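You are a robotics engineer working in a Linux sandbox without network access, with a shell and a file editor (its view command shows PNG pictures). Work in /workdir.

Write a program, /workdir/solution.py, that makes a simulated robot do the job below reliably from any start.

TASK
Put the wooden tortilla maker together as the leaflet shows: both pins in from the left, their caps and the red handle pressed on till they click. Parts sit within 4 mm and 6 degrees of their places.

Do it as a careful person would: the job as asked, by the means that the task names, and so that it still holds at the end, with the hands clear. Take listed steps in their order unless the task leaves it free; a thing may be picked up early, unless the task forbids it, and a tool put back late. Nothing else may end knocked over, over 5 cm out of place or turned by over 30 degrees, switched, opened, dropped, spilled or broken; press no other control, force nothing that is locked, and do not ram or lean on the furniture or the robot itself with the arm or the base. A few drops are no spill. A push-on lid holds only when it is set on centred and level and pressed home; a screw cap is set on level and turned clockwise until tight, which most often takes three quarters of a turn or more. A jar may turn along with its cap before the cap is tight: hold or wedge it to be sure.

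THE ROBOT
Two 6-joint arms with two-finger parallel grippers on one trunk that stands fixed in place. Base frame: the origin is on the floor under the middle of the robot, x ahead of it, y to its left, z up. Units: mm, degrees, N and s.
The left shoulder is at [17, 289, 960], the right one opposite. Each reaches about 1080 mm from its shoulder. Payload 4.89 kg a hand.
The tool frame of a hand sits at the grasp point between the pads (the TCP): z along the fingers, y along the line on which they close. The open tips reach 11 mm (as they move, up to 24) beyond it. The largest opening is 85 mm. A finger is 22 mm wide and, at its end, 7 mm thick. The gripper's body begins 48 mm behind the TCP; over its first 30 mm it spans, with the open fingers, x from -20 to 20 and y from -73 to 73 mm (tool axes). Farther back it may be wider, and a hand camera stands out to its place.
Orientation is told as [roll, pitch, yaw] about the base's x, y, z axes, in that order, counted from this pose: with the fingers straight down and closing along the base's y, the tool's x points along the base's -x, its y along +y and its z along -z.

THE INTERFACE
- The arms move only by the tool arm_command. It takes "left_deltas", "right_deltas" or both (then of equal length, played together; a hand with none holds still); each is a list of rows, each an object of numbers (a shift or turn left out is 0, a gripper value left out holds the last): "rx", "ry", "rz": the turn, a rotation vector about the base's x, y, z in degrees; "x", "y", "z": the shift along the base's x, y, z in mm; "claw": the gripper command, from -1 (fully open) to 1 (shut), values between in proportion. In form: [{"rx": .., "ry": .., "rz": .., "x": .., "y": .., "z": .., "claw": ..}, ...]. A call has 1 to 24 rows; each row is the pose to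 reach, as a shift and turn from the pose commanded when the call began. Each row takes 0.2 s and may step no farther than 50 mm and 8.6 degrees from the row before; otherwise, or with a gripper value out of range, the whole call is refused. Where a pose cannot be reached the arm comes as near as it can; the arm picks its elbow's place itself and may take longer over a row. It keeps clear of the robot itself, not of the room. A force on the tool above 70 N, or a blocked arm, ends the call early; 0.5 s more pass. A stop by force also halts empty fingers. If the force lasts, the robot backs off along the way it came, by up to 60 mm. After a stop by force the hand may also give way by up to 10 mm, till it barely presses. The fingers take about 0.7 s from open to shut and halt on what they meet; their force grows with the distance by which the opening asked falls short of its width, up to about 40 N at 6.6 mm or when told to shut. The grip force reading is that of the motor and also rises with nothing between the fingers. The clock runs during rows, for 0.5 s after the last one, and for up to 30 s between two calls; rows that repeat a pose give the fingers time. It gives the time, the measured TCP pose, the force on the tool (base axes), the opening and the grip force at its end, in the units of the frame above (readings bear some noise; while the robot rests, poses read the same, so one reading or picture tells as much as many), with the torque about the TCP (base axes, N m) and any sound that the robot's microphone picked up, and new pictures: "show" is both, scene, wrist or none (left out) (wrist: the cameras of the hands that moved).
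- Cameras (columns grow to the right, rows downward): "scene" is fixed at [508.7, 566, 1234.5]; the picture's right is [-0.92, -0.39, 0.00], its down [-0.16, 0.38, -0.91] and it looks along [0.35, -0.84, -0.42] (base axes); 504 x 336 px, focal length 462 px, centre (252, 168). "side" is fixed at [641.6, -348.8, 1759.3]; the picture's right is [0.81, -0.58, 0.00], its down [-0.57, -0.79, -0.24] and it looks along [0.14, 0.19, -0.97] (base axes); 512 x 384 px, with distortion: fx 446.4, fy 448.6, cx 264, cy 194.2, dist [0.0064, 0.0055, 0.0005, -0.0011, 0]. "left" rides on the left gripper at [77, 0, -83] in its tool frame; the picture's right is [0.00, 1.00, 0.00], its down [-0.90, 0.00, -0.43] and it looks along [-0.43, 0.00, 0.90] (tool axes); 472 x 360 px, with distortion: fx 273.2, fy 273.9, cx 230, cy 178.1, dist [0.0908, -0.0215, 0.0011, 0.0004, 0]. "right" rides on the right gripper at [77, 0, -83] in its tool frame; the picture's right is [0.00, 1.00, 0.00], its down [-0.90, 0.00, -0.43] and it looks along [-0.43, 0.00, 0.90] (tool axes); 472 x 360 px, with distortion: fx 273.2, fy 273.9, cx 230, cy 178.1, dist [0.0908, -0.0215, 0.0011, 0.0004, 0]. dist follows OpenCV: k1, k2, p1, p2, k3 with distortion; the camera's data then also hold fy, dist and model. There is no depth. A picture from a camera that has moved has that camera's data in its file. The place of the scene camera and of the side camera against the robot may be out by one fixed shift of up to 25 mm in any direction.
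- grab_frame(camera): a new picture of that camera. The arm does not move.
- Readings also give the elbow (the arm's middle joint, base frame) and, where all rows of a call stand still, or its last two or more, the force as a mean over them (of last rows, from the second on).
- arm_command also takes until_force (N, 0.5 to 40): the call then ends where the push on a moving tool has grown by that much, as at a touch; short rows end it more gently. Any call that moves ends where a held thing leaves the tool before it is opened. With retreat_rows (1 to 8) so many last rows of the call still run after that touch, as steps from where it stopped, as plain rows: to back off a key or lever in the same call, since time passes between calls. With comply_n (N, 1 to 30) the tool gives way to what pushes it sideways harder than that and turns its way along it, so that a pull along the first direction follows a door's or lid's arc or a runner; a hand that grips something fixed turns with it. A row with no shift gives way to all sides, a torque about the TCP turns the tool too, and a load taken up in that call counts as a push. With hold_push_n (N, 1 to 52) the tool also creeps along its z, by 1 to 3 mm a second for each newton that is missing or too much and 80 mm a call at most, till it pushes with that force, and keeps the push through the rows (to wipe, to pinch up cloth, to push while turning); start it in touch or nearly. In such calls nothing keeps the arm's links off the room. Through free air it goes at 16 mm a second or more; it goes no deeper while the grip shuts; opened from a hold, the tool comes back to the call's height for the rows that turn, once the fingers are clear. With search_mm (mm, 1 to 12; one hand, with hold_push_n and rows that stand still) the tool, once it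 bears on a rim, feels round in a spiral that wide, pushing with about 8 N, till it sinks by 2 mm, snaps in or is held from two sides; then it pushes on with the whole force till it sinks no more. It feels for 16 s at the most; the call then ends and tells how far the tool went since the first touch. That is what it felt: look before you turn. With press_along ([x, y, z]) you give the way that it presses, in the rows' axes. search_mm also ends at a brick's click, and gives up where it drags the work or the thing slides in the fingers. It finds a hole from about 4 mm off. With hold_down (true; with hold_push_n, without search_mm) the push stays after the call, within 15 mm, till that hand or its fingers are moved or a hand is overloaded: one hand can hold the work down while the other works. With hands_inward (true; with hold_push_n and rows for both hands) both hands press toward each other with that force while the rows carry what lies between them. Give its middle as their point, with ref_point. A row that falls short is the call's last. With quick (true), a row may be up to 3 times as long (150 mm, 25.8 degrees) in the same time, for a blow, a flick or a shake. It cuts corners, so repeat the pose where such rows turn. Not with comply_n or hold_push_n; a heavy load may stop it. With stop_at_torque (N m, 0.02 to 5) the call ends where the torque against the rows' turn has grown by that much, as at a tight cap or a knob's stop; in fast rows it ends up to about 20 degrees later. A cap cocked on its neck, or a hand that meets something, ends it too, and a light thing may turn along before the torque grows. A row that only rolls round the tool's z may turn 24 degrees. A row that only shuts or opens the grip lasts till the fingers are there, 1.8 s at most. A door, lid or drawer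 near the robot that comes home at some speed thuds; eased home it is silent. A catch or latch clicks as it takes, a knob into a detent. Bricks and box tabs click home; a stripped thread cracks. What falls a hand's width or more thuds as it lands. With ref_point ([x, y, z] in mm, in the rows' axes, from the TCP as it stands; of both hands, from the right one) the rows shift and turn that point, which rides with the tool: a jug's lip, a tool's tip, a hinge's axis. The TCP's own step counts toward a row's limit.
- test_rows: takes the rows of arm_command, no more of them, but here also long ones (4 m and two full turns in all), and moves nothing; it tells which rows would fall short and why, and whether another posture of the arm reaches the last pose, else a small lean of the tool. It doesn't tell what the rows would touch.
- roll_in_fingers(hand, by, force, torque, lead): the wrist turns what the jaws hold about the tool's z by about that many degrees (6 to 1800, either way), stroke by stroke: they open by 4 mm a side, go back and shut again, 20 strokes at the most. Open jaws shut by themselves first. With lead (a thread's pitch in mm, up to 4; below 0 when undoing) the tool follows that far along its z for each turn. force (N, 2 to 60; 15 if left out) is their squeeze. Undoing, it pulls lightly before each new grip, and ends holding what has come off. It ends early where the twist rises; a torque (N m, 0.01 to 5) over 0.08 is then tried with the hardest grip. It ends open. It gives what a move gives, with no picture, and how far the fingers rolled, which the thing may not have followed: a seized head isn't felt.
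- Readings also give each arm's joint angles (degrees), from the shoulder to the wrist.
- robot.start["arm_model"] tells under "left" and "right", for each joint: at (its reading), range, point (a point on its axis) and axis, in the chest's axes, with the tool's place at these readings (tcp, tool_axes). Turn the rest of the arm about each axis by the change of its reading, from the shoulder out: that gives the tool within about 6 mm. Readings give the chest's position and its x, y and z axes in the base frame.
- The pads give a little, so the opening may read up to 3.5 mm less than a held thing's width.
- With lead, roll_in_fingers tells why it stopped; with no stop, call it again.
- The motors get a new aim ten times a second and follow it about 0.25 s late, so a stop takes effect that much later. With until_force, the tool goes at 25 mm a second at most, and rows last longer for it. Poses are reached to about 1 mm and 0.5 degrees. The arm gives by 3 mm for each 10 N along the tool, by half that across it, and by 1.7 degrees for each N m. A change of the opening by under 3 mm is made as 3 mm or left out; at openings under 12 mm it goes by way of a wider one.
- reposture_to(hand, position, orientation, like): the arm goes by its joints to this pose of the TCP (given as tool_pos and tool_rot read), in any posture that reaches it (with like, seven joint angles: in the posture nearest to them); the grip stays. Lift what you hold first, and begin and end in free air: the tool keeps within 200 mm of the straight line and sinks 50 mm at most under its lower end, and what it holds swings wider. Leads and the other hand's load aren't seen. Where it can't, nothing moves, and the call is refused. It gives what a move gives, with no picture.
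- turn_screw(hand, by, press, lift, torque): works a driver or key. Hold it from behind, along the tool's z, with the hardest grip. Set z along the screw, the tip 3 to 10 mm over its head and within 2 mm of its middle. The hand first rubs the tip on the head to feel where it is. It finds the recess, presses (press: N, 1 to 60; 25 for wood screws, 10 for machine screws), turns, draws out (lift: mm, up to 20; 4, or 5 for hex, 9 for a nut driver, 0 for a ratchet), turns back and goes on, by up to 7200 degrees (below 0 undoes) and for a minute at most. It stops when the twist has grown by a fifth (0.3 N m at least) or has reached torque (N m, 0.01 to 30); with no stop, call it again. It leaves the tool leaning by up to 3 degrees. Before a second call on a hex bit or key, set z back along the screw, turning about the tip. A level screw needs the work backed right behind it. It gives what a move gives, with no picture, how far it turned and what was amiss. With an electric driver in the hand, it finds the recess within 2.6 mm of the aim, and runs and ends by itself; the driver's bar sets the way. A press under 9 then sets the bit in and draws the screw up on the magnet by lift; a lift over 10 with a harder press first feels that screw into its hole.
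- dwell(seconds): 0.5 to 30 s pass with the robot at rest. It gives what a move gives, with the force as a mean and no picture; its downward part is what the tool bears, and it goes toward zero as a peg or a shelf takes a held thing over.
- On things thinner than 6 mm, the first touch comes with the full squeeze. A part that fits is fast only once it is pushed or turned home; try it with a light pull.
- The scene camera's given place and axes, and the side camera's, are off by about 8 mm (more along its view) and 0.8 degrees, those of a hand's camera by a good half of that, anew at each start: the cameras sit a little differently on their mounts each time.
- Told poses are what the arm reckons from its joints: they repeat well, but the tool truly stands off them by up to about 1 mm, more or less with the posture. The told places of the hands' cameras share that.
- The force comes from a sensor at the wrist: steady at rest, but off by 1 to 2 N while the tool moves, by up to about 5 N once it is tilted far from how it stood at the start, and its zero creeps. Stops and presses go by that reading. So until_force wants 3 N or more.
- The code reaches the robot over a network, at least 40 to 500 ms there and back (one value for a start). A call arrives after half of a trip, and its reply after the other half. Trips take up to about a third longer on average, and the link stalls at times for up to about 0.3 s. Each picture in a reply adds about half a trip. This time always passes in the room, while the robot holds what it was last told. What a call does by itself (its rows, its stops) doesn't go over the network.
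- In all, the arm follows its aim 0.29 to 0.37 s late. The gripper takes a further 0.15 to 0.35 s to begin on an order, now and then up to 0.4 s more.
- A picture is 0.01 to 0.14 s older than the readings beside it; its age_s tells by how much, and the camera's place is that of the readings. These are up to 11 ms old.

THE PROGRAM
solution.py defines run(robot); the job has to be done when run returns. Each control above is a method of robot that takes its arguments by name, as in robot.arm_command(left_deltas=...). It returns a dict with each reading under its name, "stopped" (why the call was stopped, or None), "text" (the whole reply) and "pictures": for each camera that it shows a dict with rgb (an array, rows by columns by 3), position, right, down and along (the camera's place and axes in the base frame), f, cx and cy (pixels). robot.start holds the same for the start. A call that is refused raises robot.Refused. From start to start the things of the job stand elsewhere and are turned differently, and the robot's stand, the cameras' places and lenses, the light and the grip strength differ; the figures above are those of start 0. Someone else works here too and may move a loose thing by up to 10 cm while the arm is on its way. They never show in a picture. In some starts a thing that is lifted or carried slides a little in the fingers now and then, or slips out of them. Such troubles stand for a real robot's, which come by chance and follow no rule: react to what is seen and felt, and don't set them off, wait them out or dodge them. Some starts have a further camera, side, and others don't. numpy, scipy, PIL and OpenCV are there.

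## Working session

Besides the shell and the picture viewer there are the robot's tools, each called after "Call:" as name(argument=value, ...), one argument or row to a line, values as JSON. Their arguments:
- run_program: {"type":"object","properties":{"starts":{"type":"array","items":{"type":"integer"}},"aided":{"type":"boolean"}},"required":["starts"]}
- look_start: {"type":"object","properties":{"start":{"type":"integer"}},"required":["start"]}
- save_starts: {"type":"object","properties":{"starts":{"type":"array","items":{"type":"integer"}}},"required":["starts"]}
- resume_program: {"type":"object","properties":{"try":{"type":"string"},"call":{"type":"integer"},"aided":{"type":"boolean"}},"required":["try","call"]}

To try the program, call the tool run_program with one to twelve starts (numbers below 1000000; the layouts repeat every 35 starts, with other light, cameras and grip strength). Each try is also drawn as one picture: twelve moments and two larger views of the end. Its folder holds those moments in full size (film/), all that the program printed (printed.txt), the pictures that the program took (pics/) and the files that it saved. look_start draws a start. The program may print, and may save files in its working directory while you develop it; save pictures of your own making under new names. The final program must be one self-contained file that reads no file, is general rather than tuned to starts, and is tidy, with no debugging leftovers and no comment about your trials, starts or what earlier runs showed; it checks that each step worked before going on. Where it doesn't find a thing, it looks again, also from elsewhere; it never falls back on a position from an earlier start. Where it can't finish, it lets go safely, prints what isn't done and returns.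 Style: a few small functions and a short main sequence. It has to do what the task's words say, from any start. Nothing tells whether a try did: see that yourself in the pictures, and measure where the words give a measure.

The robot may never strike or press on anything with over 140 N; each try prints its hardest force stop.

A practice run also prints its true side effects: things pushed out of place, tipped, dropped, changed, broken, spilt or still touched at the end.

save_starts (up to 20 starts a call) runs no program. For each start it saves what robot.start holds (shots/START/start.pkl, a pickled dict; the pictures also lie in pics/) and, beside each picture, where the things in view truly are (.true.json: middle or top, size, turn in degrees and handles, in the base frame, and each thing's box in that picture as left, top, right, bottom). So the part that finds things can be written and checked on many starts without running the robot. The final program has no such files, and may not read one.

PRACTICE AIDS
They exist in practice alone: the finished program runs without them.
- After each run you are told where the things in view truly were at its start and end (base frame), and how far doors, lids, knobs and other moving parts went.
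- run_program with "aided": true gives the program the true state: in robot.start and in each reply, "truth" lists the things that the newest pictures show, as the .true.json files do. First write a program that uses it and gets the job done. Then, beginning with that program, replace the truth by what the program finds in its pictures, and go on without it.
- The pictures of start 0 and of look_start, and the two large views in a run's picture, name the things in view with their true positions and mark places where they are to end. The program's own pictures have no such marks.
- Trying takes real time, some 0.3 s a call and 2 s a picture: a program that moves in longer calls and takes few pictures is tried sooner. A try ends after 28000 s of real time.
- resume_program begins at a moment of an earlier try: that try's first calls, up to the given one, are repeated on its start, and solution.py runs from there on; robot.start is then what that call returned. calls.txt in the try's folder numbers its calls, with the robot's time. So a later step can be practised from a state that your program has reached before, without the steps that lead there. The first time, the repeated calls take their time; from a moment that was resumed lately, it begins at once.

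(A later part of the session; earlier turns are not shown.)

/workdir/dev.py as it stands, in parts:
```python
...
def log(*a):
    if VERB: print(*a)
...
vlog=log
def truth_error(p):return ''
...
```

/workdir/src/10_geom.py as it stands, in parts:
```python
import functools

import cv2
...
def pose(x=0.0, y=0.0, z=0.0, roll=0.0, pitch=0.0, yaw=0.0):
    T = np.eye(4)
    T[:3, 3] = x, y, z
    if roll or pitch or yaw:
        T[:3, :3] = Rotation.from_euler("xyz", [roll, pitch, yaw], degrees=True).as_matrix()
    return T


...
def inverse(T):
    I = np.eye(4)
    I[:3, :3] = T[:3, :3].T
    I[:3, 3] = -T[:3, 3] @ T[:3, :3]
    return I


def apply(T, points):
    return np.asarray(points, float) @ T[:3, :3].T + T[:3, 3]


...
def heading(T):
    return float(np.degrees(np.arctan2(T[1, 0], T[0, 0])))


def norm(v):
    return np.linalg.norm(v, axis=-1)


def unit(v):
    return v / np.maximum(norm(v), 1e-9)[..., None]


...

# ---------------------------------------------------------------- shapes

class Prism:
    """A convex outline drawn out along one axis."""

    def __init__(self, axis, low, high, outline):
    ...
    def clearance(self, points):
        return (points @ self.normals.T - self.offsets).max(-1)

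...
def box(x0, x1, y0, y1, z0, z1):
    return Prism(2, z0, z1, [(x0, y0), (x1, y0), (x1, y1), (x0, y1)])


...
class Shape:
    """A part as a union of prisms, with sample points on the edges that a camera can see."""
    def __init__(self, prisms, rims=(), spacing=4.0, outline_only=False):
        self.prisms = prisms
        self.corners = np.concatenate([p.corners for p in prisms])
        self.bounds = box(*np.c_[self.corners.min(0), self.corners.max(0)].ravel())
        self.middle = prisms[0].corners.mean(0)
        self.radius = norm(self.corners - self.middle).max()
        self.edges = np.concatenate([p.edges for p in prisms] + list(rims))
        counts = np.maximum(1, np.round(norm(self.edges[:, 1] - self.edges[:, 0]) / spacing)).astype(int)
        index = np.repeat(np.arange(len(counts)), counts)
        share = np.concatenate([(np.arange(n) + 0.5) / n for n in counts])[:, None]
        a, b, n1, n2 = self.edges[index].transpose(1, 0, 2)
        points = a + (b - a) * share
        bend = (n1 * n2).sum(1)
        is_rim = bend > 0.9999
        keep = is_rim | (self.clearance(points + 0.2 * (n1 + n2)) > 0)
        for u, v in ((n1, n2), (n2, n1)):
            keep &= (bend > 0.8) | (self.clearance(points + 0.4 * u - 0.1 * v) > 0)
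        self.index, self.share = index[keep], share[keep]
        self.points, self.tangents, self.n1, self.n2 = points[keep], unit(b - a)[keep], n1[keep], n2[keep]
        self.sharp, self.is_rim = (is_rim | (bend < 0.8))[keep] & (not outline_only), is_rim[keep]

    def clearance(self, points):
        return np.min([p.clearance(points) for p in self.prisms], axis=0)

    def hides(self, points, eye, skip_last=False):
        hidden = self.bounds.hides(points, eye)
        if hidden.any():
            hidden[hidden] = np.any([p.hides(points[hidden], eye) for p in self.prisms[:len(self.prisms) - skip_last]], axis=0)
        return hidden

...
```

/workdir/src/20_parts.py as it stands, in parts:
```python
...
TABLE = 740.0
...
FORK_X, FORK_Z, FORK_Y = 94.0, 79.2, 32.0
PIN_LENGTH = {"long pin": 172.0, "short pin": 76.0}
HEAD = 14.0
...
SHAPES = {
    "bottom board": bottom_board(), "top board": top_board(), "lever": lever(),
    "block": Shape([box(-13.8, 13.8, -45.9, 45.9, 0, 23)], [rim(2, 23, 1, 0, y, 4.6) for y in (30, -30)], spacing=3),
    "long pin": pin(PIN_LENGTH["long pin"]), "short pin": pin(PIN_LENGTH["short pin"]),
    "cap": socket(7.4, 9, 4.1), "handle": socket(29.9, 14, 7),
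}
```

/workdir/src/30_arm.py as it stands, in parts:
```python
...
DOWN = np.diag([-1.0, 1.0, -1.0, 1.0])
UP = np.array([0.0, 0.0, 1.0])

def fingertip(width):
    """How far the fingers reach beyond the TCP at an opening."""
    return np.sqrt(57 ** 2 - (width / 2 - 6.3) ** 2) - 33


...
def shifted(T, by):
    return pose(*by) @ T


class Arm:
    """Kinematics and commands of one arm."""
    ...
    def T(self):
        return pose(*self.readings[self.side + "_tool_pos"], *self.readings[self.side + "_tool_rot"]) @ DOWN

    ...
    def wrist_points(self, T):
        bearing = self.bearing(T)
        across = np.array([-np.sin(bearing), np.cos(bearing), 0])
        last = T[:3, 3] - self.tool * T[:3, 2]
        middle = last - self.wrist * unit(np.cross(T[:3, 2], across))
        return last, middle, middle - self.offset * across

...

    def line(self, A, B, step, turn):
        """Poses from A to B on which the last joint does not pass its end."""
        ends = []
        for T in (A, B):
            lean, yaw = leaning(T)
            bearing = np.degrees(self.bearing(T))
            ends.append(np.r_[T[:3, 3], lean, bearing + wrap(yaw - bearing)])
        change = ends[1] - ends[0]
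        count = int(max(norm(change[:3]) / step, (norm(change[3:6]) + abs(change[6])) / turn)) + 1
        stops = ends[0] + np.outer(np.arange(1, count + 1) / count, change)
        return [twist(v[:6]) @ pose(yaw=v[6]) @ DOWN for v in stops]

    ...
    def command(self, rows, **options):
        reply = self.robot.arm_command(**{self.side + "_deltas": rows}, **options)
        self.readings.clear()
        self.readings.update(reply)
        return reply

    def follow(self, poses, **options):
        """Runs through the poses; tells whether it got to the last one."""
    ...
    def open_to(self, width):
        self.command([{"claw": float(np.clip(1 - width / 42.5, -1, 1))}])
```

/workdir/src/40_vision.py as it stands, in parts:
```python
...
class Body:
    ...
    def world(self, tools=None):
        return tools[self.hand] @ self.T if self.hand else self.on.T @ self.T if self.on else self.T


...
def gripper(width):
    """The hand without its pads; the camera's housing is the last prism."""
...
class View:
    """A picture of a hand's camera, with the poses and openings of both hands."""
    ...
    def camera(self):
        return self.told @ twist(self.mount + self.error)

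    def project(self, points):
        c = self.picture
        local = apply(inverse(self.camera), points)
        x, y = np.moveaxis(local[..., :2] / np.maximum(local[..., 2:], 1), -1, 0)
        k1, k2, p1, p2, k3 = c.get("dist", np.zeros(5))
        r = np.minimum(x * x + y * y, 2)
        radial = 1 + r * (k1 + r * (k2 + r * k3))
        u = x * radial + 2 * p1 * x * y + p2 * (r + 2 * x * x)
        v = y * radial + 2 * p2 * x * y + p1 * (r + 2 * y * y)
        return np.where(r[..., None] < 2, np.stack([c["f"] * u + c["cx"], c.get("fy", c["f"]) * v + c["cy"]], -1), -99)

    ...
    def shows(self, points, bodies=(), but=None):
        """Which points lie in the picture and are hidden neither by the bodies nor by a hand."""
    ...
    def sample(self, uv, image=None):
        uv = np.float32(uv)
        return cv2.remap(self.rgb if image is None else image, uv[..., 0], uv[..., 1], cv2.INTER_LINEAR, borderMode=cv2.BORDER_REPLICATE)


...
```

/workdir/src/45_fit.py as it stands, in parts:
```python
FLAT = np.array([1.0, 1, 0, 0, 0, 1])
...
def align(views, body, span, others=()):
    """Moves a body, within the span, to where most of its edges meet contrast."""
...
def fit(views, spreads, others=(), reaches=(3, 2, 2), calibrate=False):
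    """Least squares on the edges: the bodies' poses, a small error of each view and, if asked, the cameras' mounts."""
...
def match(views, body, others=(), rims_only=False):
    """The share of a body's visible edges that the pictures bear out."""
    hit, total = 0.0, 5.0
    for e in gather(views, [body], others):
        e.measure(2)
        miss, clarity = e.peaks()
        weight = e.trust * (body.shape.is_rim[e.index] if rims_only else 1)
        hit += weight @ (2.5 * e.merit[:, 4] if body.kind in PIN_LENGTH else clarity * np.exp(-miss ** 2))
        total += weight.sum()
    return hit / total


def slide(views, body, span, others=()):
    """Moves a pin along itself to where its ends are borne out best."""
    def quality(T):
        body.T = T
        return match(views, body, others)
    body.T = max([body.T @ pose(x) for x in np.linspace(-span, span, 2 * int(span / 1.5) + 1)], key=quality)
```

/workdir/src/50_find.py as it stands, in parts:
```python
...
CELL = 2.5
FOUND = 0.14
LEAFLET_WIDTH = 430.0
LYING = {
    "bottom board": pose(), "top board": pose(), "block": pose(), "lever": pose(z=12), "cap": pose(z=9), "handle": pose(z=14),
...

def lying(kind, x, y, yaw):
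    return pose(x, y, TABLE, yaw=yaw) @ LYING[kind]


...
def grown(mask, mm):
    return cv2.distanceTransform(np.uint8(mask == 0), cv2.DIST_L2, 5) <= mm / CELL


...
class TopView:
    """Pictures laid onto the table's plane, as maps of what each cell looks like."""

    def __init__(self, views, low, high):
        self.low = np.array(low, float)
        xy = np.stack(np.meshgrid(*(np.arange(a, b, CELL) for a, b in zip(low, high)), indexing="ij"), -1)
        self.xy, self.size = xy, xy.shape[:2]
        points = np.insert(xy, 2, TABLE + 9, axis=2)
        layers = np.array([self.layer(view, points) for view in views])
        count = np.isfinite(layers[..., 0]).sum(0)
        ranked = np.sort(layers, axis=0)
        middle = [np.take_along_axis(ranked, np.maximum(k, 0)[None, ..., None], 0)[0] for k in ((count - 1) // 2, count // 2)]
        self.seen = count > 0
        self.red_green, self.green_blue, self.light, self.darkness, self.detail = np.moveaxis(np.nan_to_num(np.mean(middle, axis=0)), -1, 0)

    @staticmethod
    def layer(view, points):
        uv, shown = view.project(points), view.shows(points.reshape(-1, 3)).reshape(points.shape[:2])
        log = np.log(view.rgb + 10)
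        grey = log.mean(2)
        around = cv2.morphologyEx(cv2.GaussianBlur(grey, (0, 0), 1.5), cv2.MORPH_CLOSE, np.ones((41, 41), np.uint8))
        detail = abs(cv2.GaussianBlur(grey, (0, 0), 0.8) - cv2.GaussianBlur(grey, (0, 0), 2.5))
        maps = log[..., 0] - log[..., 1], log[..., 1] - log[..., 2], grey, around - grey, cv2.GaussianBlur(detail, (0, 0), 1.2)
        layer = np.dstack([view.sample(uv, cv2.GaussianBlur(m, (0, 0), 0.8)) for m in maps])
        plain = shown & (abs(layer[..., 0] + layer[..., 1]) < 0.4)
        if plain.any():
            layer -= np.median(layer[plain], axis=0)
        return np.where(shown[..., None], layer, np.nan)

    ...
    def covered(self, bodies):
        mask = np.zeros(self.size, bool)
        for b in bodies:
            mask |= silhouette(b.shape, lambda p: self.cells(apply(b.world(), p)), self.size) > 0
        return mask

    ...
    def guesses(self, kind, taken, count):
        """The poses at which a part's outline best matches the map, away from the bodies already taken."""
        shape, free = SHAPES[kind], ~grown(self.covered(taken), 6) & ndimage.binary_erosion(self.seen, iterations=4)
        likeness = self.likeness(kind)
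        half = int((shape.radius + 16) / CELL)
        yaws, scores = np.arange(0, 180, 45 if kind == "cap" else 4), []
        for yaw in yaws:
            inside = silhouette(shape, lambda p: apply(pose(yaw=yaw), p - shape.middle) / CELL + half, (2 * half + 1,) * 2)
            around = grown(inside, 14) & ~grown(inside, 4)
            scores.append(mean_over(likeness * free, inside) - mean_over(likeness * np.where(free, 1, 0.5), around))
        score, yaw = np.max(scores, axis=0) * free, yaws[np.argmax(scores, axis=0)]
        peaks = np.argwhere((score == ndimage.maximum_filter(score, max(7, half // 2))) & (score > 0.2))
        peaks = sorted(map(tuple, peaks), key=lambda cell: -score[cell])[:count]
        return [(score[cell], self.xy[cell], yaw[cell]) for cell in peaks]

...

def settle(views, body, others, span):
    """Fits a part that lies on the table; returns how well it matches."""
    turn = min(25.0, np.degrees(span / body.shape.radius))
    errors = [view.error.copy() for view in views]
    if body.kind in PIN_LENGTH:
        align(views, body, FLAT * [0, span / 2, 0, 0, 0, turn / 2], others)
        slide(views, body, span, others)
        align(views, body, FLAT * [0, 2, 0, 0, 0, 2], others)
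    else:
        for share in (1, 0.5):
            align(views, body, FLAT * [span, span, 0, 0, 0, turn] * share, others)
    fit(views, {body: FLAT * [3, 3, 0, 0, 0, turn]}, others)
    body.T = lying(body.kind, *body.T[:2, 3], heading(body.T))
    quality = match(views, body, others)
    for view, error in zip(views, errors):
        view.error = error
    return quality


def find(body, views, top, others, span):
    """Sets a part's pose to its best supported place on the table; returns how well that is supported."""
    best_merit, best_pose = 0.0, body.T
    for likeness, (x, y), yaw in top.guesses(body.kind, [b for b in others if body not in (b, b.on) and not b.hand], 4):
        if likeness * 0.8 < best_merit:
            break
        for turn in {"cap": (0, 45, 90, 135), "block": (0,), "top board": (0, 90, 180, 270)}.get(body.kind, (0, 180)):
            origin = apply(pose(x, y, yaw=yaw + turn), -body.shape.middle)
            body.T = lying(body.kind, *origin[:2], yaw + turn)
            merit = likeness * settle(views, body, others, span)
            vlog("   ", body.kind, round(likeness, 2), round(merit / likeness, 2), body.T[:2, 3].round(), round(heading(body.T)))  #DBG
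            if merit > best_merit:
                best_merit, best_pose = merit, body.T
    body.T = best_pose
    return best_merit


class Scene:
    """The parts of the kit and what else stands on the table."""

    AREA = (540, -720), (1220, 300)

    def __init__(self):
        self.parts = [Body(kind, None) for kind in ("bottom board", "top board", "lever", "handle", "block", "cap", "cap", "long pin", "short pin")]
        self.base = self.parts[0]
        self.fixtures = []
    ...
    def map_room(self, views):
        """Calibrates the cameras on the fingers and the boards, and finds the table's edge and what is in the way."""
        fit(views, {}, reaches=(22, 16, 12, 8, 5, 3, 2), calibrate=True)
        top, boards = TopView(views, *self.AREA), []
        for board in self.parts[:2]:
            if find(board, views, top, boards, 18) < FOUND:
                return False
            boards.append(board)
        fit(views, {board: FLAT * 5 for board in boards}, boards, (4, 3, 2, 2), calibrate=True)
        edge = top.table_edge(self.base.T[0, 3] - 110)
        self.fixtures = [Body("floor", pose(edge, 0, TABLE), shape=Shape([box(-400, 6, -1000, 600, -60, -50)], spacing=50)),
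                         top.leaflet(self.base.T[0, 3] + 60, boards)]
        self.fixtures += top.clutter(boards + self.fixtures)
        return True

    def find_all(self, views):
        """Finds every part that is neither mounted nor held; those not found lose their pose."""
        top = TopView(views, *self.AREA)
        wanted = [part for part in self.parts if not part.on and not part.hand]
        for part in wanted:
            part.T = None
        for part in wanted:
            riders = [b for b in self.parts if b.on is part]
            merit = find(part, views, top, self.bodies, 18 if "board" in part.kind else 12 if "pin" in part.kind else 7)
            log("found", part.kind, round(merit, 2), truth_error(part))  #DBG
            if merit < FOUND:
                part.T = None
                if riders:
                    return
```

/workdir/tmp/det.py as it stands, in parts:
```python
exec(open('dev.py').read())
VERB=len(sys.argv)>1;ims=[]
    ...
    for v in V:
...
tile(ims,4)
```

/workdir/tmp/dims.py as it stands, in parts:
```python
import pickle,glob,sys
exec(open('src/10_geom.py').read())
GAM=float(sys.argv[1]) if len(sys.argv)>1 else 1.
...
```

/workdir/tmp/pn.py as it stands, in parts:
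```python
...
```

View /workdir/tmp/a.png

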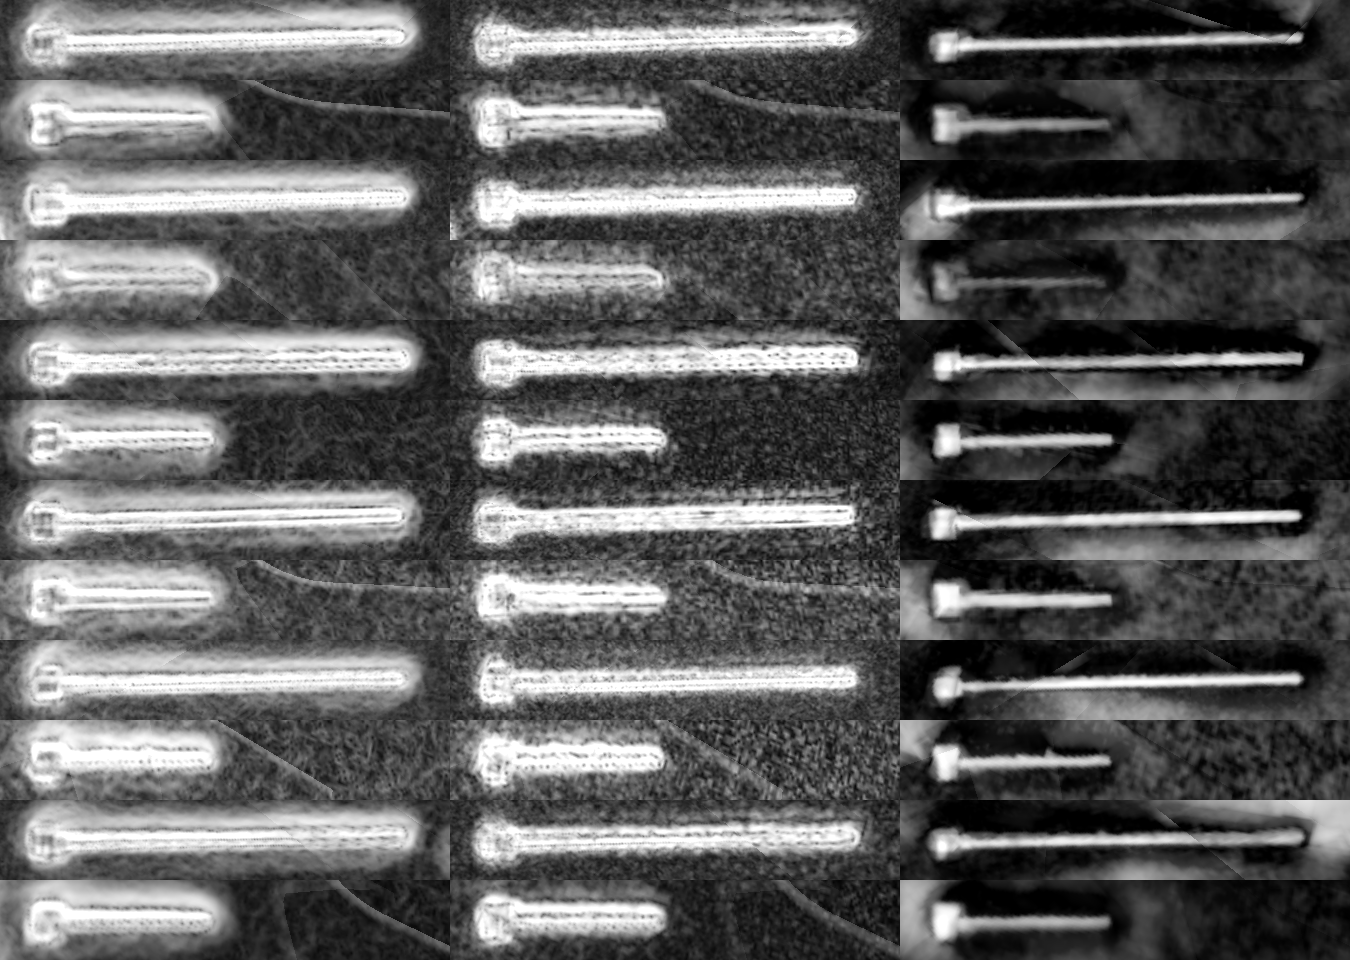

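```bash
cd /workdir && python3 - <<'E'
p='src/45_fit.py';s=open(p).read()
s=s.replace("""        hit += weight @ (2.5 * e.merit[:, 4] if body.kind in PIN_LENGTH else clarity * np.exp(-miss ** 2))
""","""        hit += weight @ (clarity * np.exp(-miss ** 2))
""")
s=s[:s.index("\n\ndef slide(")]+'''

def trace_pin(views, body, others, span):
    """Fits a lying pin, either way round, by its shine against its own shadow; returns the correlation."""
    length, frame = PIN_LENGTH[body.kind] + HEAD, body.T @ pose(-HEAD)
    x, y = np.meshgrid(np.arange(-span - 10, length + span + 11), np.arange(-span - 20, span + 21))
    points = apply(frame, np.stack([x, y, 0 * x], -1))
    total, weights = np.zeros(x.shape), 1e-6
    for view in views:
        weight = view.shows(points.reshape(-1, 3), others, but=body).reshape(x.shape) * (300 / norm(points - view.camera[:3, 3])) ** 4
        total, weights = total + weight * view.sample(view.project(points), view.shine), weights + weight
    best = 0.0, body.T
    cells = np.stack([x - length / 2, y, 0 * x], -1)[span:-span, span:-span]
    for yaw in np.add.outer((0, 180), np.linspace(-1200, 1200, 25) / length).ravel():
        u, v, _ = np.moveaxis(apply(pose(length / 2, yaw=-yaw), cells), -1, 0)
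        outline = np.clip(np.minimum(np.where(u < HEAD, 8.5, 4.5) - abs(v), length / 2 + 0.5 - abs(u - length / 2)) / 2 + 0.5, 0, 1)
        _, score, _, at = cv2.minMaxLoc(cv2.matchTemplate(np.float32(total / weights), np.float32(outline), cv2.TM_CCOEFF_NORMED))
        if score > best[0]:
            best = score, frame @ pose(length / 2 + at[0] - span, at[1] - span, yaw=yaw) @ pose(HEAD - length / 2)
    body.T = best[1]
    return best[0]
'''
open(p,'w').write(s)
p='src/40_vision.py';s=open(p).read()
s=s.replace('''    def project(self, points):''','''    @functools.cached_property
    def shine(self):
        """High on narrow things that are brighter than their surroundings and rich in fine lines."""
        grey = np.log(self.rgb.mean(2) + 10)
        fine = cv2.GaussianBlur(abs(grey - cv2.GaussianBlur(grey, (0, 0), 1.5)), (0, 0), 1)
        bright = cv2.morphologyEx(grey, cv2.MORPH_TOPHAT, np.ones((31, 31), np.uint8))
        return np.sqrt(fine / (fine + 0.025) * (bright + 0.01) / (bright + 0.15))

    def project(self, points):''')
open(p,'w').write(s)
p='src/50_find.py';s=open(p).read()
a=s.index("def settle(");b=s.index("class Scene:")
s=s[:a]+'''def settle(views, body, others, span):
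    """Fits a part that lies on the table; returns how well it matches."""
    if body.kind in PIN_LENGTH:
        quality = trace_pin(views, body, others, span) ** 2
    else:
        turn = min(25.0, np.degrees(span / body.shape.radius))
        errors = [view.error.copy() for view in views]
        for share in (1, 0.5):
            align(views, body, FLAT * [span, span, 0, 0, 0, turn] * share, others)
        fit(views, {body: FLAT * [3, 3, 0, 0, 0, turn]}, others)
        quality = match(views, body, others)
        for view, error in zip(views, errors):
            view.error = error
    body.T = lying(body.kind, *body.T[:2, 3], heading(body.T))
    return quality


def find(body, views, top, others):
    """Sets a part's pose to its best supported place on the table; returns how well that is supported."""
    best_merit, best_pose = 0.0, body.T
    turns, span = SEARCH[body.kind]
    for likeness, (x, y), yaw in top.guesses(body.kind, [b for b in others if body not in (b, b.on) and not b.hand], 4):
        if likeness * 0.8 < best_merit:
            break
        for turn in turns:
            origin = apply(pose(x, y, yaw=yaw + turn), -body.shape.middle)
            body.T = lying(body.kind, *origin[:2], yaw + turn)
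            merit = likeness * settle(views, body, others, span)
            vlog("   ", body.kind, round(likeness, 2), round(merit / likeness, 2), body.T[:2, 3].round(), round(heading(body.T)))  #DBG
            if merit > best_merit:
                best_merit, best_pose = merit, body.T
    body.T = best_pose
    return best_merit


'''+s[b:]
s=s.replace("find(board, views, top, boards, 18)","find(board, views, top, boards)").replace(''', 18 if "board" in part.kind else 12 if "pin" in part.kind else 7)''',")")
s=s.replace('''

def lying(''','''SEARCH = {
    "bottom board": ((0, 180), 20), "top board": ((0, 90, 180, 270), 24), "block": ((0,), 7), "lever": ((0, 180), 10),
    "cap": ((0, 45, 90, 135), 7), "handle": ((0, 180), 7), "long pin": ((0,), 14), "short pin": ((0,), 14),
}


def lying(''',1)
s=s.replace("free = SHAPES[kind], ~grown(self.covered(taken), 6) & ndimage.binary_erosion(self.seen, iterations=4)","free = SHAPES[kind], ~grown(self.covered(taken), 6) & self.seen & (self.xy[..., 1] < LEFT_LIMIT)").replace("FOUND = 0.14\n","FOUND = 0.14\nLEFT_LIMIT = 240.0\n")
open(p,'w').write(s)
p='src/10_geom.py';s=open(p).read()
s=s.replace("self.middle = prisms[0].corners.mean(0)","self.middle = np.r_[self.bounds.corners.mean(0)[:2], prisms[0].corners[:, 2].mean()]")
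open(p,'w').write(s)
E
python3 tmp/pn.py; python3 tmp/det.py;  python3 tmp/det.py 7 | grep -E "top|pin"
```

```text
0  | 0.47 -0.0,0.9,0(0.64) 0.2,0.9,0(0.64) -0.2,1.2,-0(0.65) | 0.25 0.6,1.5,0(0.75) 0.7,1.0,-0(0.75) -0.1,0.8,-3(0.71)
1  | 0.30 0.4,1.5,-1(0.69) 0.9,1.2,-1(0.70) 1.1,1.0,-1(0.68) | 0.30 1.8,1.4,-1(0.75) 1.6,0.7,-0(0.74) 1.0,3.1,-5(0.70)
2  | 0.36 2.1,2.3,-1(0.68) 2.1,2.0,-1(0.67) 2.4,2.5,-2(0.67) | 0.37 0.9,0.6,0(0.39) 1.3,0.1,-0(0.39) -1.5,5.1,-5(0.36)
3  | 0.27 1.5,1.1,-1(0.65) 1.1,0.8,-0(0.67) 1.3,-0.6,-1(0.65) | 0.42 2.8,1.6,-1(0.69) 3.5,1.2,-0(0.69) 5.9,2.5,-7(0.65)
5  | 0.30 1.6,-1.0,-0(0.60) 1.6,-1.3,-0(0.60) 1.4,-1.8,-1(0.58) | 0.29 0.1,1.7,-2(0.80) -0.4,1.3,-1(0.81) -0.7,0.3,-7(0.78)
7  | 0.32 0.3,1.5,-1(0.52) 0.8,1.8,-0(0.52) -0.1,1.1,-2(0.51) | 0.26 0.6,2.1,1(0.63) 0.3,1.4,1(0.62) 0.8,3.0,-4(0.60)
8  | 0.24 1.2,1.8,-1(0.77) 1.1,1.5,-1(0.78) 0.2,1.4,-1(0.76) | 0.40 0.9,0.6,-0(0.86) 0.7,1.6,-1(0.86) 1.3,2.7,-4(0.82)
11  | 0.37 1.8,-1.4,-1(0.71) 1.8,-1.0,-1(0.70) 2.3,-0.9,-1(0.69) | 0.35 0.3,0.4,-1(0.79) 1.0,0.8,-1(0.78) 0.0,1.2,-2(0.75)
15  | 0.31 1.7,-0.1,-1(0.66) 1.3,0.1,-1(0.67) 1.6,-1.4,-1(0.67) | 0.40 0.6,0.1,1(0.52) 1.2,0.2,1(0.52) 0.0,2.2,-4(0.49)
20  | 0.33 0.1,0.7,-1(0.73) -0.4,0.4,-1(0.73) 0.0,1.3,-2(0.71) | 0.34 -0.4,0.4,0(0.75) -0.2,0.0,0(0.74) -0.7,1.0,-2(0.71)
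30  | 0.27 1.8,-0.5,-2(0.70) 2.3,-0.4,-1(0.69) 2.4,-0.8,-2(0.69) | 0.28 0.8,1.1,-0(0.66) 1.4,0.5,-1(0.66) 1.2,2.0,-6(0.63)
34  | 0.31 1.4,0.2,-0(0.54) 1.7,0.6,-0(0.54) 1.8,-0.9,-0(0.54) | 0.30 -0.3,2.9,-0(0.82) -0.2,1.6,0(0.83) 0.2,3.1,-3(0.81)
0 9s bot 0.3,0.0,-0(.76) top -0.1,0.7,-0(.77) lev -0.0,0.3,0(.72) han 0.1,0.8,1(.72) blo 0.4,0.5,-0(.89) cap 0.3,-0.3,12(.57) cap -0.7,0.5,8(.54) lon 0.2,1.1,-0(.45) sho 0.1,1.0,-3(.32) 652.5
1 9s bot -0.0,0.4,0(.77) top 0.3,0.9,-1(.81) lev 0.3,0.3,0(.74) han 0.8,0.5,1(.74) blo 0.7,0.5,0(.85) cap 0.1,1.1,14(.62) cap 0.2,0.8,11(.61) lon 0.9,0.6,-1(.33) sho 0.8,2.4,-5(.25) 650.0
11 9s bot 0.5,-0.8,-0(.75) top 0.6,0.1,-0(.76) lev 0.1,0.0,0(.74) han -0.4,0.1,2(.73) blo 0.2,-0.3,0(.88) cap 0.1,-0.3,12(.61) cap 0.7,-0.2,12(.58) lon 2.2,-1.9,-2(.35) sho 0.3,1.7,-3(.21) 602.5
15 9s bot 0.0,0.8,-0(.76) top -0.0,-0.4,0(.74) lev 0.4,-0.1,-0(.73) han -0.1,0.3,1(.78) blo -0.3,-0.2,0(.88) cap -0.1,0.7,12(.63) cap -0.1,0.8,12(.58) lon 0.8,-1.6,-1(.31) sho 259.9,485.6,-122(.21) 650.0
2 9s bot -0.2,0.6,0(.76) top -0.5,-0.5,0(.79) lev -0.6,0.8,-0(.73) han -0.1,1.1,1(.73) blo -0.7,-0.1,-0(.81) cap -0.1,0.4,11(.58) cap -0.6,1.2,11(.60) lon 2.0,2.4,-1(.24) sho -2.2,5.0,-4(.22) 650.0
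20 9s bot -0.1,0.3,0(.77) top 0.2,0.3,0(.78) lev -0.5,0.6,0(.76) han -0.2,0.8,2(.71) blo -0.1,0.3,0(.79) cap -0.6,0.4,12(.67) cap -0.8,0.8,13(.63) lon -0.4,1.1,-2(.31) sho -1.0,1.5,-3(.29) 597.5
3 9s bot 0.6,-0.5,-0(.74) top 0.1,-0.9,-0(.81) lev 1.2,0.4,-0(.72) han 0.7,-0.0,2(.77) blo 0.9,-0.9,-0(.84) cap 0.6,-0.3,13(.61) cap 0.3,-0.8,10(.58) lon 1.4,-0.7,-1(.32) sho 4.1,1.9,-7(.27) 650.0
30 9s bot 0.2,0.5,-0(.75) top 0.6,-0.2,0(.75) lev 0.7,0.4,-0(.72) han -0.0,1.7,1(.82) blo 0.0,-0.3,0(.78) cap 0.7,0.8,12(.71) cap -0.2,0.4,13(.61) lon 2.4,-0.6,-2(.30) sho 0.6,1.9,-5(.24) 652.5
34 9s bot 0.1,0.4,-0(.75) top 0.1,1.0,1(.78) lev 0.7,1.1,-0(.71) han -0.1,0.7,1(.65) blo 0.3,-0.2,-0(.81) cap -0.0,1.2,14(.57) cap -0.2,0.8,15(.67) lon 1.8,-1.0,-0(.18) sho -0.5,2.9,-3(.32) 602.5
5 9s bot -1.1,1.0,-0(.79) top -0.2,0.6,0(.84) lev -0.4,0.4,-1(.75) han -0.0,1.4,1(.73) blo -0.6,0.3,0(.87) cap -1.0,0.7,10(.64) cap -0.6,0.9,14(.62) lon 1.1,-0.4,-1(.31) sho -0.7,0.2,-7(.30) 602.5
7 9s bot -0.6,-0.0,0(.72) top 0.2,-0.0,-1(.80) lev -0.4,-0.2,-0(.71) han -0.1,0.0,1(.77) blo 0.6,-0.8,-0(.81) cap 0.1,-0.0,12(.57) cap -0.4,0.9,15(.55) lon 0.6,1.8,-1(.25) sho 1.2,3.2,-4(.18) 650.0
8 9s bot 0.7,0.6,0(.76) top -0.0,1.0,0(.80) lev 0.6,0.6,-0(.76) han 0.4,0.6,2(.83) blo 1.1,0.6,0(.88) cap 0.4,1.5,13(.64) cap 0.8,0.8,13(.61) lon 1.0,1.8,-1(.21) sho 0.6,1.9,-3(.36) 597.5
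    top board 0.57 0.29 [917.  -4.] -1
    top board 0.57 0.46 [1009. -101.] 89
    top board 0.57 0.4 [1107.   -8.] 179
    top board 0.57 0.77 [1012.   89.] -91
    top board 0.57 0.32 [918.  -3.] -1
    top board 0.57 0.49 [1010. -100.] 89
    top board 0.57 0.4 [1108.   -6.] 179
    top board 0.57 0.8 [1012.   90.] -91
found top board 0.46 
    long pin 0.81 0.51 [715. -99.] -99
    long pin 0.59 0.24 [928.  96.] -90
found long pin 0.41 
    short pin 0.65 0.28 [925.  53.] -88
    short pin 0.62 0.6 [ 960. -413.] -85
    short pin 0.58 0.33 [927. -58.] 89
found short pin 0.37 
7 9s bot -0.6,-0.0,0(.72) top 0.2,-0.0,-1(.80) lev -0.4,-0.2,-0(.71) han -0.1,0.0,1(.77) blo 0.6,-0.8,-0(.81) cap 0.1,-0.0,12(.57) cap -0.4,0.9,15(.55) lon 0.6,1.8,-1(.25) sho 1.2,3.2,-4(.18) 650.0
```

```bash
cd /workdir && python3 - <<'E'
p='src/50_find.py';s=open(p).read()
s=s.replace("""        quality = trace_pin(views, body, others, span) ** 2
""","""        trace_pin(views, body, others, span)
        body.T = lying(body.kind, *body.T[:2, 3], heading(body.T))
        quality = trace_pin(views, body, others, 4) ** 2
""")
s=s.replace("def __init__(self, views, low, high):","def __init__(self, views, low, high, bodies=()):").replace("self.layer(view, points) for","self.layer(view, points, bodies) for").replace("def layer(view, points):","def layer(view, points, bodies):").replace("view.shows(points.reshape(-1, 3)).reshape(points.shape[:2])","view.shows(points.reshape(-1, 3), bodies).reshape(points.shape[:2])")
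a=s.index("    def find_all(")
s=s[:a]+'''    def find_all(self, views):
        """Finds every part that is neither mounted nor held; returns those that it misses, which lose their pose."""
        wanted = [part for part in self.parts if not part.on and not part.hand]
        for part in wanted[1:]:
            part.T = None
        for thin in (False, True):
            top = TopView(views, *self.AREA, self.bodies if thin else ())
            for part in wanted:
                if (part.kind in PIN_LENGTH) == thin:
                    merit = find(part, views, top, self.bodies)
                    log("found", part.kind, round(merit, 2), truth_error(part))  #DBG
                    if merit < FOUND and part is self.base:
                        return wanted
                    if merit < FOUND:
                        part.T = None
        return [part for part in wanted if part.T is None]

    def gap(self, shape, T, ignore=()):
        """How far a shape at a pose stays from the table and from what stands on it."""
        standing = [b for b in self.bodies if not b.hand and b not in ignore and b.on not in ignore]
        return min([gap_between(shape, T, b.shape, b.world()) for b in standing], default=FAR)
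'''
open(p,'w').write(s)
p='src/10_geom.py';s=open(p).read()
s=s.replace('''    def hides(self, points, eye, skip_last''','''    def nearest(self, points):
        near = points[self.bounds.clearance(points) < FAR]
        return self.clearance(near).min(initial=FAR) if len(near) else FAR

    def hides(self, points, eye, skip_last''')
s=s.replace('''# ---------------------------------------------------------------- shapes
''','''# ---------------------------------------------------------------- shapes

FAR = 30.0

''')
s=s.replace("import functools\n","import collections\nimport functools\nimport itertools\n")
s+='''

def gap_between(a, A, b, B):
    """About how far two shapes are apart, up to FAR; negative where they overlap."""
    M = inverse(B) @ A
    if b.bounds.clearance(apply(M, a.middle)) > a.radius + FAR:
        return FAR
    return min(b.nearest(apply(M, np.r_[a.corners, a.points])), a.nearest(apply(inverse(M), b.points)))
'''
open(p,'w').write(s)
p='src/30_arm.py';s=open(p).read()
s=s.replace('''    def line(self, A, B''','''    def bones(self, T):
        """Points along the arm's middle line, from the shoulder to the gripper's body."""
        last, middle, first = self.wrist_points(T)
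        span = first - self.base
        rise = np.sqrt(max(np.mean(self.links) ** 2 - span @ span / 4, 0))
        elbow = self.base + span / 2 + rise * unit(np.cross(span, np.cross(UP, span)))
        joints = [elbow, (elbow + first) / 2, first, middle, last, last + 120 * T[:3, 2]]
        return np.concatenate([np.linspace(a, b, 5) for a, b in zip(joints, joints[1:])])

    def line(self, A, B''')
open(p,'w').write(s)
E
cat > src/60_plan.py <<'E'


# ---------------------------------------------------------------- choosing grips and ways

# For each kind of part: the point between the pads, the jaws' turn, the width, the room under that point, a cost.
GRIP_POINTS = {
    "bottom board": [((FORK_X, 0, 68), 0, 64, 16, 0)],
    "top board": [((125, 0, 28), 90, 16, 7.5, 0), ((80, 0, 28), 0, 68, 7.5, 15), ((125, 20, 28), 90, 16, 7.5, 25), ((125, -20, 28), 90, 16, 7.5, 25)],
    "block": [((0, y, 13), 90, 28, 9, abs(y)) for y in (0, 20, -20)],
    "lever": [((x, 0, 0), 0, 24, 8, abs(x + 75) / 3) for x in (-75, -100, -50, -130, -160)],
    "long pin": [((x, 0, 0), 0, 8, 4.5, abs(x - 90) / 2) for x in (90, 70, 105, 45, 20)],
    "short pin": [((x, 0, 0), 0, 8, room, x - 15 + 5 * (6 - room)) for x in (15, 35) for room in (6, 3)],
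    "cap": [((-4.5, 0, 0), 0, 18, room, 5 * (7.5 - room)) for room in (7.5, 4.5)],
    "handle": [((x, 0, 0), 0, 28, 11, abs(x + 10)) for x in (-10, -22, 5, 18)],
}
BEST_TILT = {"cap": 10, "handle": 20}
ROUND = ("long pin", "short pin", "cap", "handle")
HOVER = 65.0

Grip = collections.namedtuple("Grip", "T width cost")
Plan = collections.namedtuple("Plan", "arm grip opening taken put")


@functools.lru_cache(None)
def grips(kind):
    found = []
    for (point, jaws, width, room, cost), flip, tilt in itertools.product(GRIP_POINTS[kind], (0, 180), range(-40, 41, 10)):
        bite = (room - 11 * abs(np.sin(np.radians(tilt)))) / np.cos(np.radians(tilt))
        T = pose(*point, 0, -tilt, jaws) @ pose(yaw=flip) @ DOWN @ pose(z=bite - fingertip(width))
        found.append(Grip(T, width, cost + abs(tilt - BEST_TILT.get(kind, 0)) ** 1.5 / 4 + (flip / 6 if kind in ROUND else 0)))
    return sorted(found, key=lambda grip: grip.cost)


@functools.lru_cache(None)
def symmetries(kind):
    """The turns under which a part stays the same, the smallest first."""
    if kind in ROUND:
        return [pose(roll=roll) for roll in sorted(range(-35, 36, 7), key=abs)]
    return [pose(), pose(yaw=180)] if kind == "block" else [pose()]


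@functools.lru_cache(None)
def hand(width):
    tip, half = fingertip(width), width / 2
    return Shape(gripper(width).prisms + [box(-11, 11, s * half, s * (half + 7), tip - 37, tip) for s in (1, -1)], spacing=12)


def height_of(shape, T):
    return apply(T, shape.corners)[:, 2].min() - TABLE


def hand_fits(scene, T, width, margin, ignore=()):
    shape = hand(round(width))
    return height_of(shape, T) > min(margin, 0.7) and scene.gap(shape, T, ignore) > margin


def hands_apart(arm, T, width, other, U, other_width, margin):
    bones = norm(arm.bones(T)[:, None] - other.bones(U)).min()
    return bones > 105 + margin and gap_between(hand(round(width)), T, hand(round(other_width)), U) > margin


def way_to_take(scene, arm, part, T, grip):
    """The turn and the opening with which the hand gets at a part that lies at T, if any."""
    for turn in symmetries(part.kind)[:7]:
        tool = T @ turn @ grip.T
        if min(arm.slack(tool), arm.slack(shifted(tool, 30 * UP))) > 3:
            for room, margin in ((22, 5), (14, 3), (8, 1.5)):
                opening = min(85, grip.width + room)
                if all(hand_fits(scene, tool @ pose(z=-back), opening, margin, [part]) for back in (0, 20, HOVER)):
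                    return turn, opening
    return None


def way_to_put(scene, arm, part, stops, grip):
    """The turn with which the hand can lead a part through the stops and let go at the last, if any."""
    for turn in symmetries(part.kind):
        tools = [T @ turn @ grip.T for T in stops]
        if all(arm.slack(tool) > 6 for tool in tools) and all(hand_fits(scene, tool, min(85, grip.width + 8), 1, [part]) for tool in tools):
            return turn
    return None


def plan_transfer(scene, arms, part, T, stops):
    """The best way to bring a part that lies at T through the stops in one grip, if any."""
    best, least = None, np.inf
    for grip, arm in itertools.product(grips(part.kind), arms):
        if grip.cost >= least:
            break
        put = way_to_put(scene, arm, part, stops, grip)
        take = None if put is None else way_to_take(scene, arm, part, T, grip)
        if take:
            slack = min(arm.slack(T @ take[0] @ grip.T), arm.slack(stops[-1] @ put @ grip.T))
            cost = grip.cost + 60 * abs(take[0][1, 2]) + 10 * abs(put[1, 2]) + (min(85, grip.width + 22) - take[1]) + 100 / (slack + 20)
            if cost < least:
                best, least = Plan(arm, grip, take[1], take[0], put), cost
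    return best
E
cat > src/70_job.py <<'E'


# ---------------------------------------------------------------- the robot at work

REST = {"left": pose(540, 330, 1050) @ DOWN, "right": pose(540, -540, 1050) @ DOWN}
SURVEY = {
    "right": [(790, -150, 1000, 0, 30), (640, -330, 1030, -12, 0), (860, -330, 990, 5, -30), (860, -520, 990, 0, 25), (640, -560, 1030, -12, -20)],
    "left": [(620, -110, 1030, -12, -25), (790, 10, 1000, -5, -40), (660, 100, 1030, -8, 20)],
}


class Trouble(Exception):
    """A step did not go as planned."""


class Job:
    """Both arms, their cameras and the scene."""

    def __init__(self, robot):
        self.robot, self.readings, self.scene = robot, dict(robot.start), Scene()
        self.left, self.right = self.arms = [Arm(robot, side, self.readings) for side in ("left", "right")]
        self.mounts = {arm.side: np.zeros(6) for arm in self.arms}

    def other(self, arm):
        return self.right if arm is self.left else self.left

    def load(self, arm):
        return next((part for part in self.scene.parts if part.hand == arm.side), None)

    def look(self, *arms):
        reply = arms[0].command([{"x": 0.0}] * 2, show="wrist", **{arm.side + "_deltas": [{"x": 0.0}] * 2 for arm in arms[1:]})
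        tools, widths = {arm.side: arm.T for arm in self.arms}, {arm.side: max(arm.width, 0) for arm in self.arms}
        views = [View(reply["pictures"][arm.side], arm.side, self.mounts[arm.side], tools, widths) for arm in arms]
        keep_views(self, views)  #DBG
        return views

    def is_free(self, arm, T, margin):
        """Whether the hand and its load would be clear of everything at a pose."""
        other, load = self.other(arm), self.load(arm)
        if load and (height_of(load.shape, T @ load.T) < margin or self.scene.gap(load.shape, T @ load.T) < margin):
            return False
        return hand_fits(self.scene, T, arm.width, margin) and hands_apart(arm, T, arm.width, other, other.T, other.width, margin / 2)

    def routes(self, arm, goal):
        """Ways to a pose: straight, then over ever higher arches, which also swing away from the other arm."""
        start, away = arm.T, unit((arm.base - self.other(arm).base) * [0, 1, 0])
        yield arm.line(start, goal, 30, 8)
        for swing, rise in itertools.product((0, 120), (15, 40, 70, 110, 160)):
            level = min(max(start[2, 3], goal[2, 3]) + rise, TABLE + 320)
            over = [shifted(T, (level - T[2, 3]) * UP) for T in (start, goal)]
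            corners = [start, over[0], *(shifted(T, swing * away) for T in over if swing), over[1], goal]
            path = [T for A, B in zip(corners, corners[1:]) for T in arm.line(A, B, 30, 8)]
            yield [shifted(T, 1.2 * min(arm.slack(T) - 1, 0) * unit((T[:3, 3] - arm.base) * [1, 1, 0])) for T in path[:-1]] + [goal]

    def travel(self, arm, goal):
        for path in self.routes(arm, goal):
            steps = [T for A, B in zip([arm.T] + path, path) for T in arm.line(A, B, 12, 4)]
            near_end = [min(norm(T[:3, 3] - end[:3, 3]) for end in (arm.T, goal)) for T in steps]
            if all(self.is_free(arm, T, min(12, d / 4 - 1)) for T, d in zip(steps, near_end) if d > 1):
                if not arm.follow(path):
                    raise Trouble(f"the {arm.side} arm was stopped on its way")
                return
        raise Trouble(f"the {arm.side} arm has no free way")

    def rest(self, *arms):
        for arm in arms:
            if norm(arm.T[:3, 3] - REST[arm.side][:3, 3]) > 20:
                self.travel(arm, REST[arm.side])

    def overview(self, shift=(0, 0, 0)):
        """Pictures of the whole table."""
        views = []
        for arm in (self.right, self.left):
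            self.rest(self.other(arm))
            for x, y, z, pitch, yaw in SURVEY[arm.side]:
                self.travel(arm, shifted(pose(x, y, z, 0, pitch, yaw) @ DOWN, shift))
                if arm.width < 80:
                    arm.open_to(85)
                views += self.look(arm)
        return views

    def survey(self):
        """Finds all the parts; what is missed is looked for again from other places."""
        for shift in ((0, 0, 0), (-40, 50, -40), (-20, -50, -60)):
            views = self.overview(shift)
            if (self.scene.fixtures or self.scene.map_room(views)) and not self.scene.find_all(views):
                return
        raise Trouble("not all parts are to be seen")

    def vantage(self, arm, point, yaw, spread, tilt, least, avoid=()):
        """A pose from which the hand's camera sees a point, looking about along the yaw and at about that tilt."""
        other = self.other(arm)
        options = itertools.product(np.linspace(-spread, spread, 9), (40, 30, 20, 10), (0, 35, 70, 120), (0, 50, -50))
        for turn, lean, back, aside in sorted(options, key=lambda o: abs(o[0]) + 1.5 * abs(o[1] - tilt) + o[2] / 2 + abs(o[3]) / 4):
            T = pose(*point, 0, -lean, yaw + turn) @ DOWN @ pose(0, aside, -least - back)
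            if arm.slack(T) < 3 or not all(hands_apart(arm, T, 85, other, U, other.width + 10, 20) for U in (other.T, *avoid)):
                continue
            eye = apply(T, CAMERA)
            screens = [(hand(round(other.width)), other.T)] + [(b.shape, b.world()) for b in self.scene.bodies if not b.hand]
            target = point + 22 * unit(eye - point)
            if hand_fits(self.scene, T, 85, 20) and not any(s.hides(apply(inverse(U), [target]), apply(inverse(U), eye))[0] for s, U in screens):
                log("vantage", arm.side, turn, lean, back, aside)  #DBG
                return T
        return None

    def watch(self, arm, *args, **options):
        """Takes the hand to a vantage, with the fingers out of the picture's middle; tells whether there is one."""
        T = self.vantage(arm, *args, **options)
        if T is not None:
            self.travel(arm, T)
            if arm.width < 80:
                arm.open_to(85)
        return T is not None
E
sed -i 's/^UP = np.array(\[0.0, 0.0, 1.0\])/&\nCAMERA = (77.0, 0.0, -83.0)/' src/30_arm.py
python3 tmp/det.py | sed 's/bot.*lon/lon/'; python3 - <<'E'
import pickle
s=pickle.load(open('/workdir/runs/007_start0/survey.pkl','rb'));print(list(s[0][2].keys()));print(s[0][2]['text'][:900])
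for n in range(0,35,3):
    st=pickle.load(open(f'/workdir/shots/{n}/start.pkl','rb'));print(st['left_tool_pos'],st['right_tool_pos'],st['chest position'])
E
```

```text
0 12s lon 0.2,1.1,0(.42) sho -0.0,1.2,0(.26) 652.5
1 11s lon 0.6,1.6,-1(.27) sho 1.2,1.4,-1(.34) 650.0
11 10s lon 2.4,-0.9,-1(.38) sho 0.5,0.7,-1(.38) 602.5
15 11s lon 0.9,0.4,-1(.35) sho 263.8,484.4,-122(.25) 650.0
2 12s lon 2.0,2.4,-1(.25) sho -0.1,1.6,-0(.32) 650.0
20 10s lon -0.4,1.1,-1(.29) sho -0.2,-0.3,0(.36) 597.5
3 11s lon 1.2,0.2,-1(.28) sho 3.3,1.3,-1(.24) 650.0
30 11s lon 2.4,-0.6,-1(.32) sho 1.5,0.9,-1(.26) 652.5
34 11s lon 1.5,-0.0,-0(.20) sho -0.2,2.3,-0(.28) 602.5
5 12s lon 1.2,-0.9,0(.30) sho -0.3,1.1,-1(.26) 602.5
7 12s lon 0.6,1.8,-1(.24) sho 1.3,2.2,0(.24) 650.0
8 13s lon 1.0,1.8,-1(.21) sho 1.7,1.0,-0(.44) 597.5
['stopped', 'text', 'time_s', 'left_tool_pos', 'left_tool_rot', 'left_force', 'left_ft_torque', 'left_gripper_width', 'left_grip_force', 'left_joint angles', 'left_elbow', 'right_tool_pos', 'right_tool_rot', 'right_force', 'right_ft_torque', 'right_gripper_width', 'right_grip_force', 'right_joint angles', 'right_elbow', "right joints allow a turn about the tool's z of", 'chest position', 'chest axes', 'truth']
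time_s: 3.8
left_tool_pos: [560.1, 299.5, 1050.0]
left_tool_rot: [0.0, 0.0, 0.0]
left_force: [0.4, -0.4, 0.1]
left_ft_torque: [0.06, 0.04, 0.0]
left_gripper_width: 85.1
left_grip_force: 0.0
left_joint angles: [-1.6, 2.1, 0.0, 101.6, 103.7, 90.0, -1.6]
left_elbow: [76.1, 413.0, 1384.9]
right_tool_pos: [640.2, -560.3, 1029.8]
right_tool_rot: [-0.2, -11.8, -20.1]
right_force: [-0.4, 0.0, -1.0]
right_ft_torque: [-0.02, -0.08, 0.02]
right_gripper_width: 85.1
right_grip_force: 0.1
right_joint angles: [-27.1, 8.8, 0.0, 101.2, 121.7, 88.8, -6.8]
right_elbow: [120.9, -442.9, 1380.0]
right joints allow a turn about the tool's z of: [180.0, -160.0]
chest position: [-0.1, -0.0, 960.0]
chest axes: [[1.0, 0.0, 0.0], [0.0, 1.0, 0.0], [0.0, 0.0, 1.0]]
[547.6, 119.8, 1034.8] [483.7, -453.0, 997.8] [-0.1, -0.0, 960.0]
[555.5, 76.3, 1029.7] [554.0, -453.4, 1036.2] [0.0, 0.0, 959.9]
[551.6, 98.7, 1032.2] [622.2, -471.5, 1029.1] [-0.0, -0.1, 959.9]
[474.0, -20.5, 1101.5] [482.7, -521.6, 1003.6] [-0.0, 0.3, 959.7]
[556.3, 67.7, 1029.1] [610.2, -471.1, 1079.5] [-0.1, -0.1, 960.0]
[560.2, 10.9, 1021.8] [586.0, -483.4, 1100.8] [-0.1, 0.1, 960.1]
[550.8, 104.9, 1039.3] [559.0, -380.0, 1033.3] [-0.0, -0.0, 960.1]
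[551.5, 99.9, 1080.1] [549.0, -445.1, 1028.8] [0.0, 0.0, 960.0]
[557.0, 60.2, 1051.1] [508.6, -441.2, 1053.4] [0.1, 0.1, 959.9]
[558.0, 54.7, 1069.8] [445.5, -448.3, 1031.0] [-0.1, 0.2, 960.0]
[560.3, 5.7, 1047.1] [460.3, -493.9, 1062.7] [-0.1, -0.1, 960.2]
[548.5, 113.6, 1032.6] [487.8, -458.4, 1021.1] [0.1, -0.1, 960.0]
```

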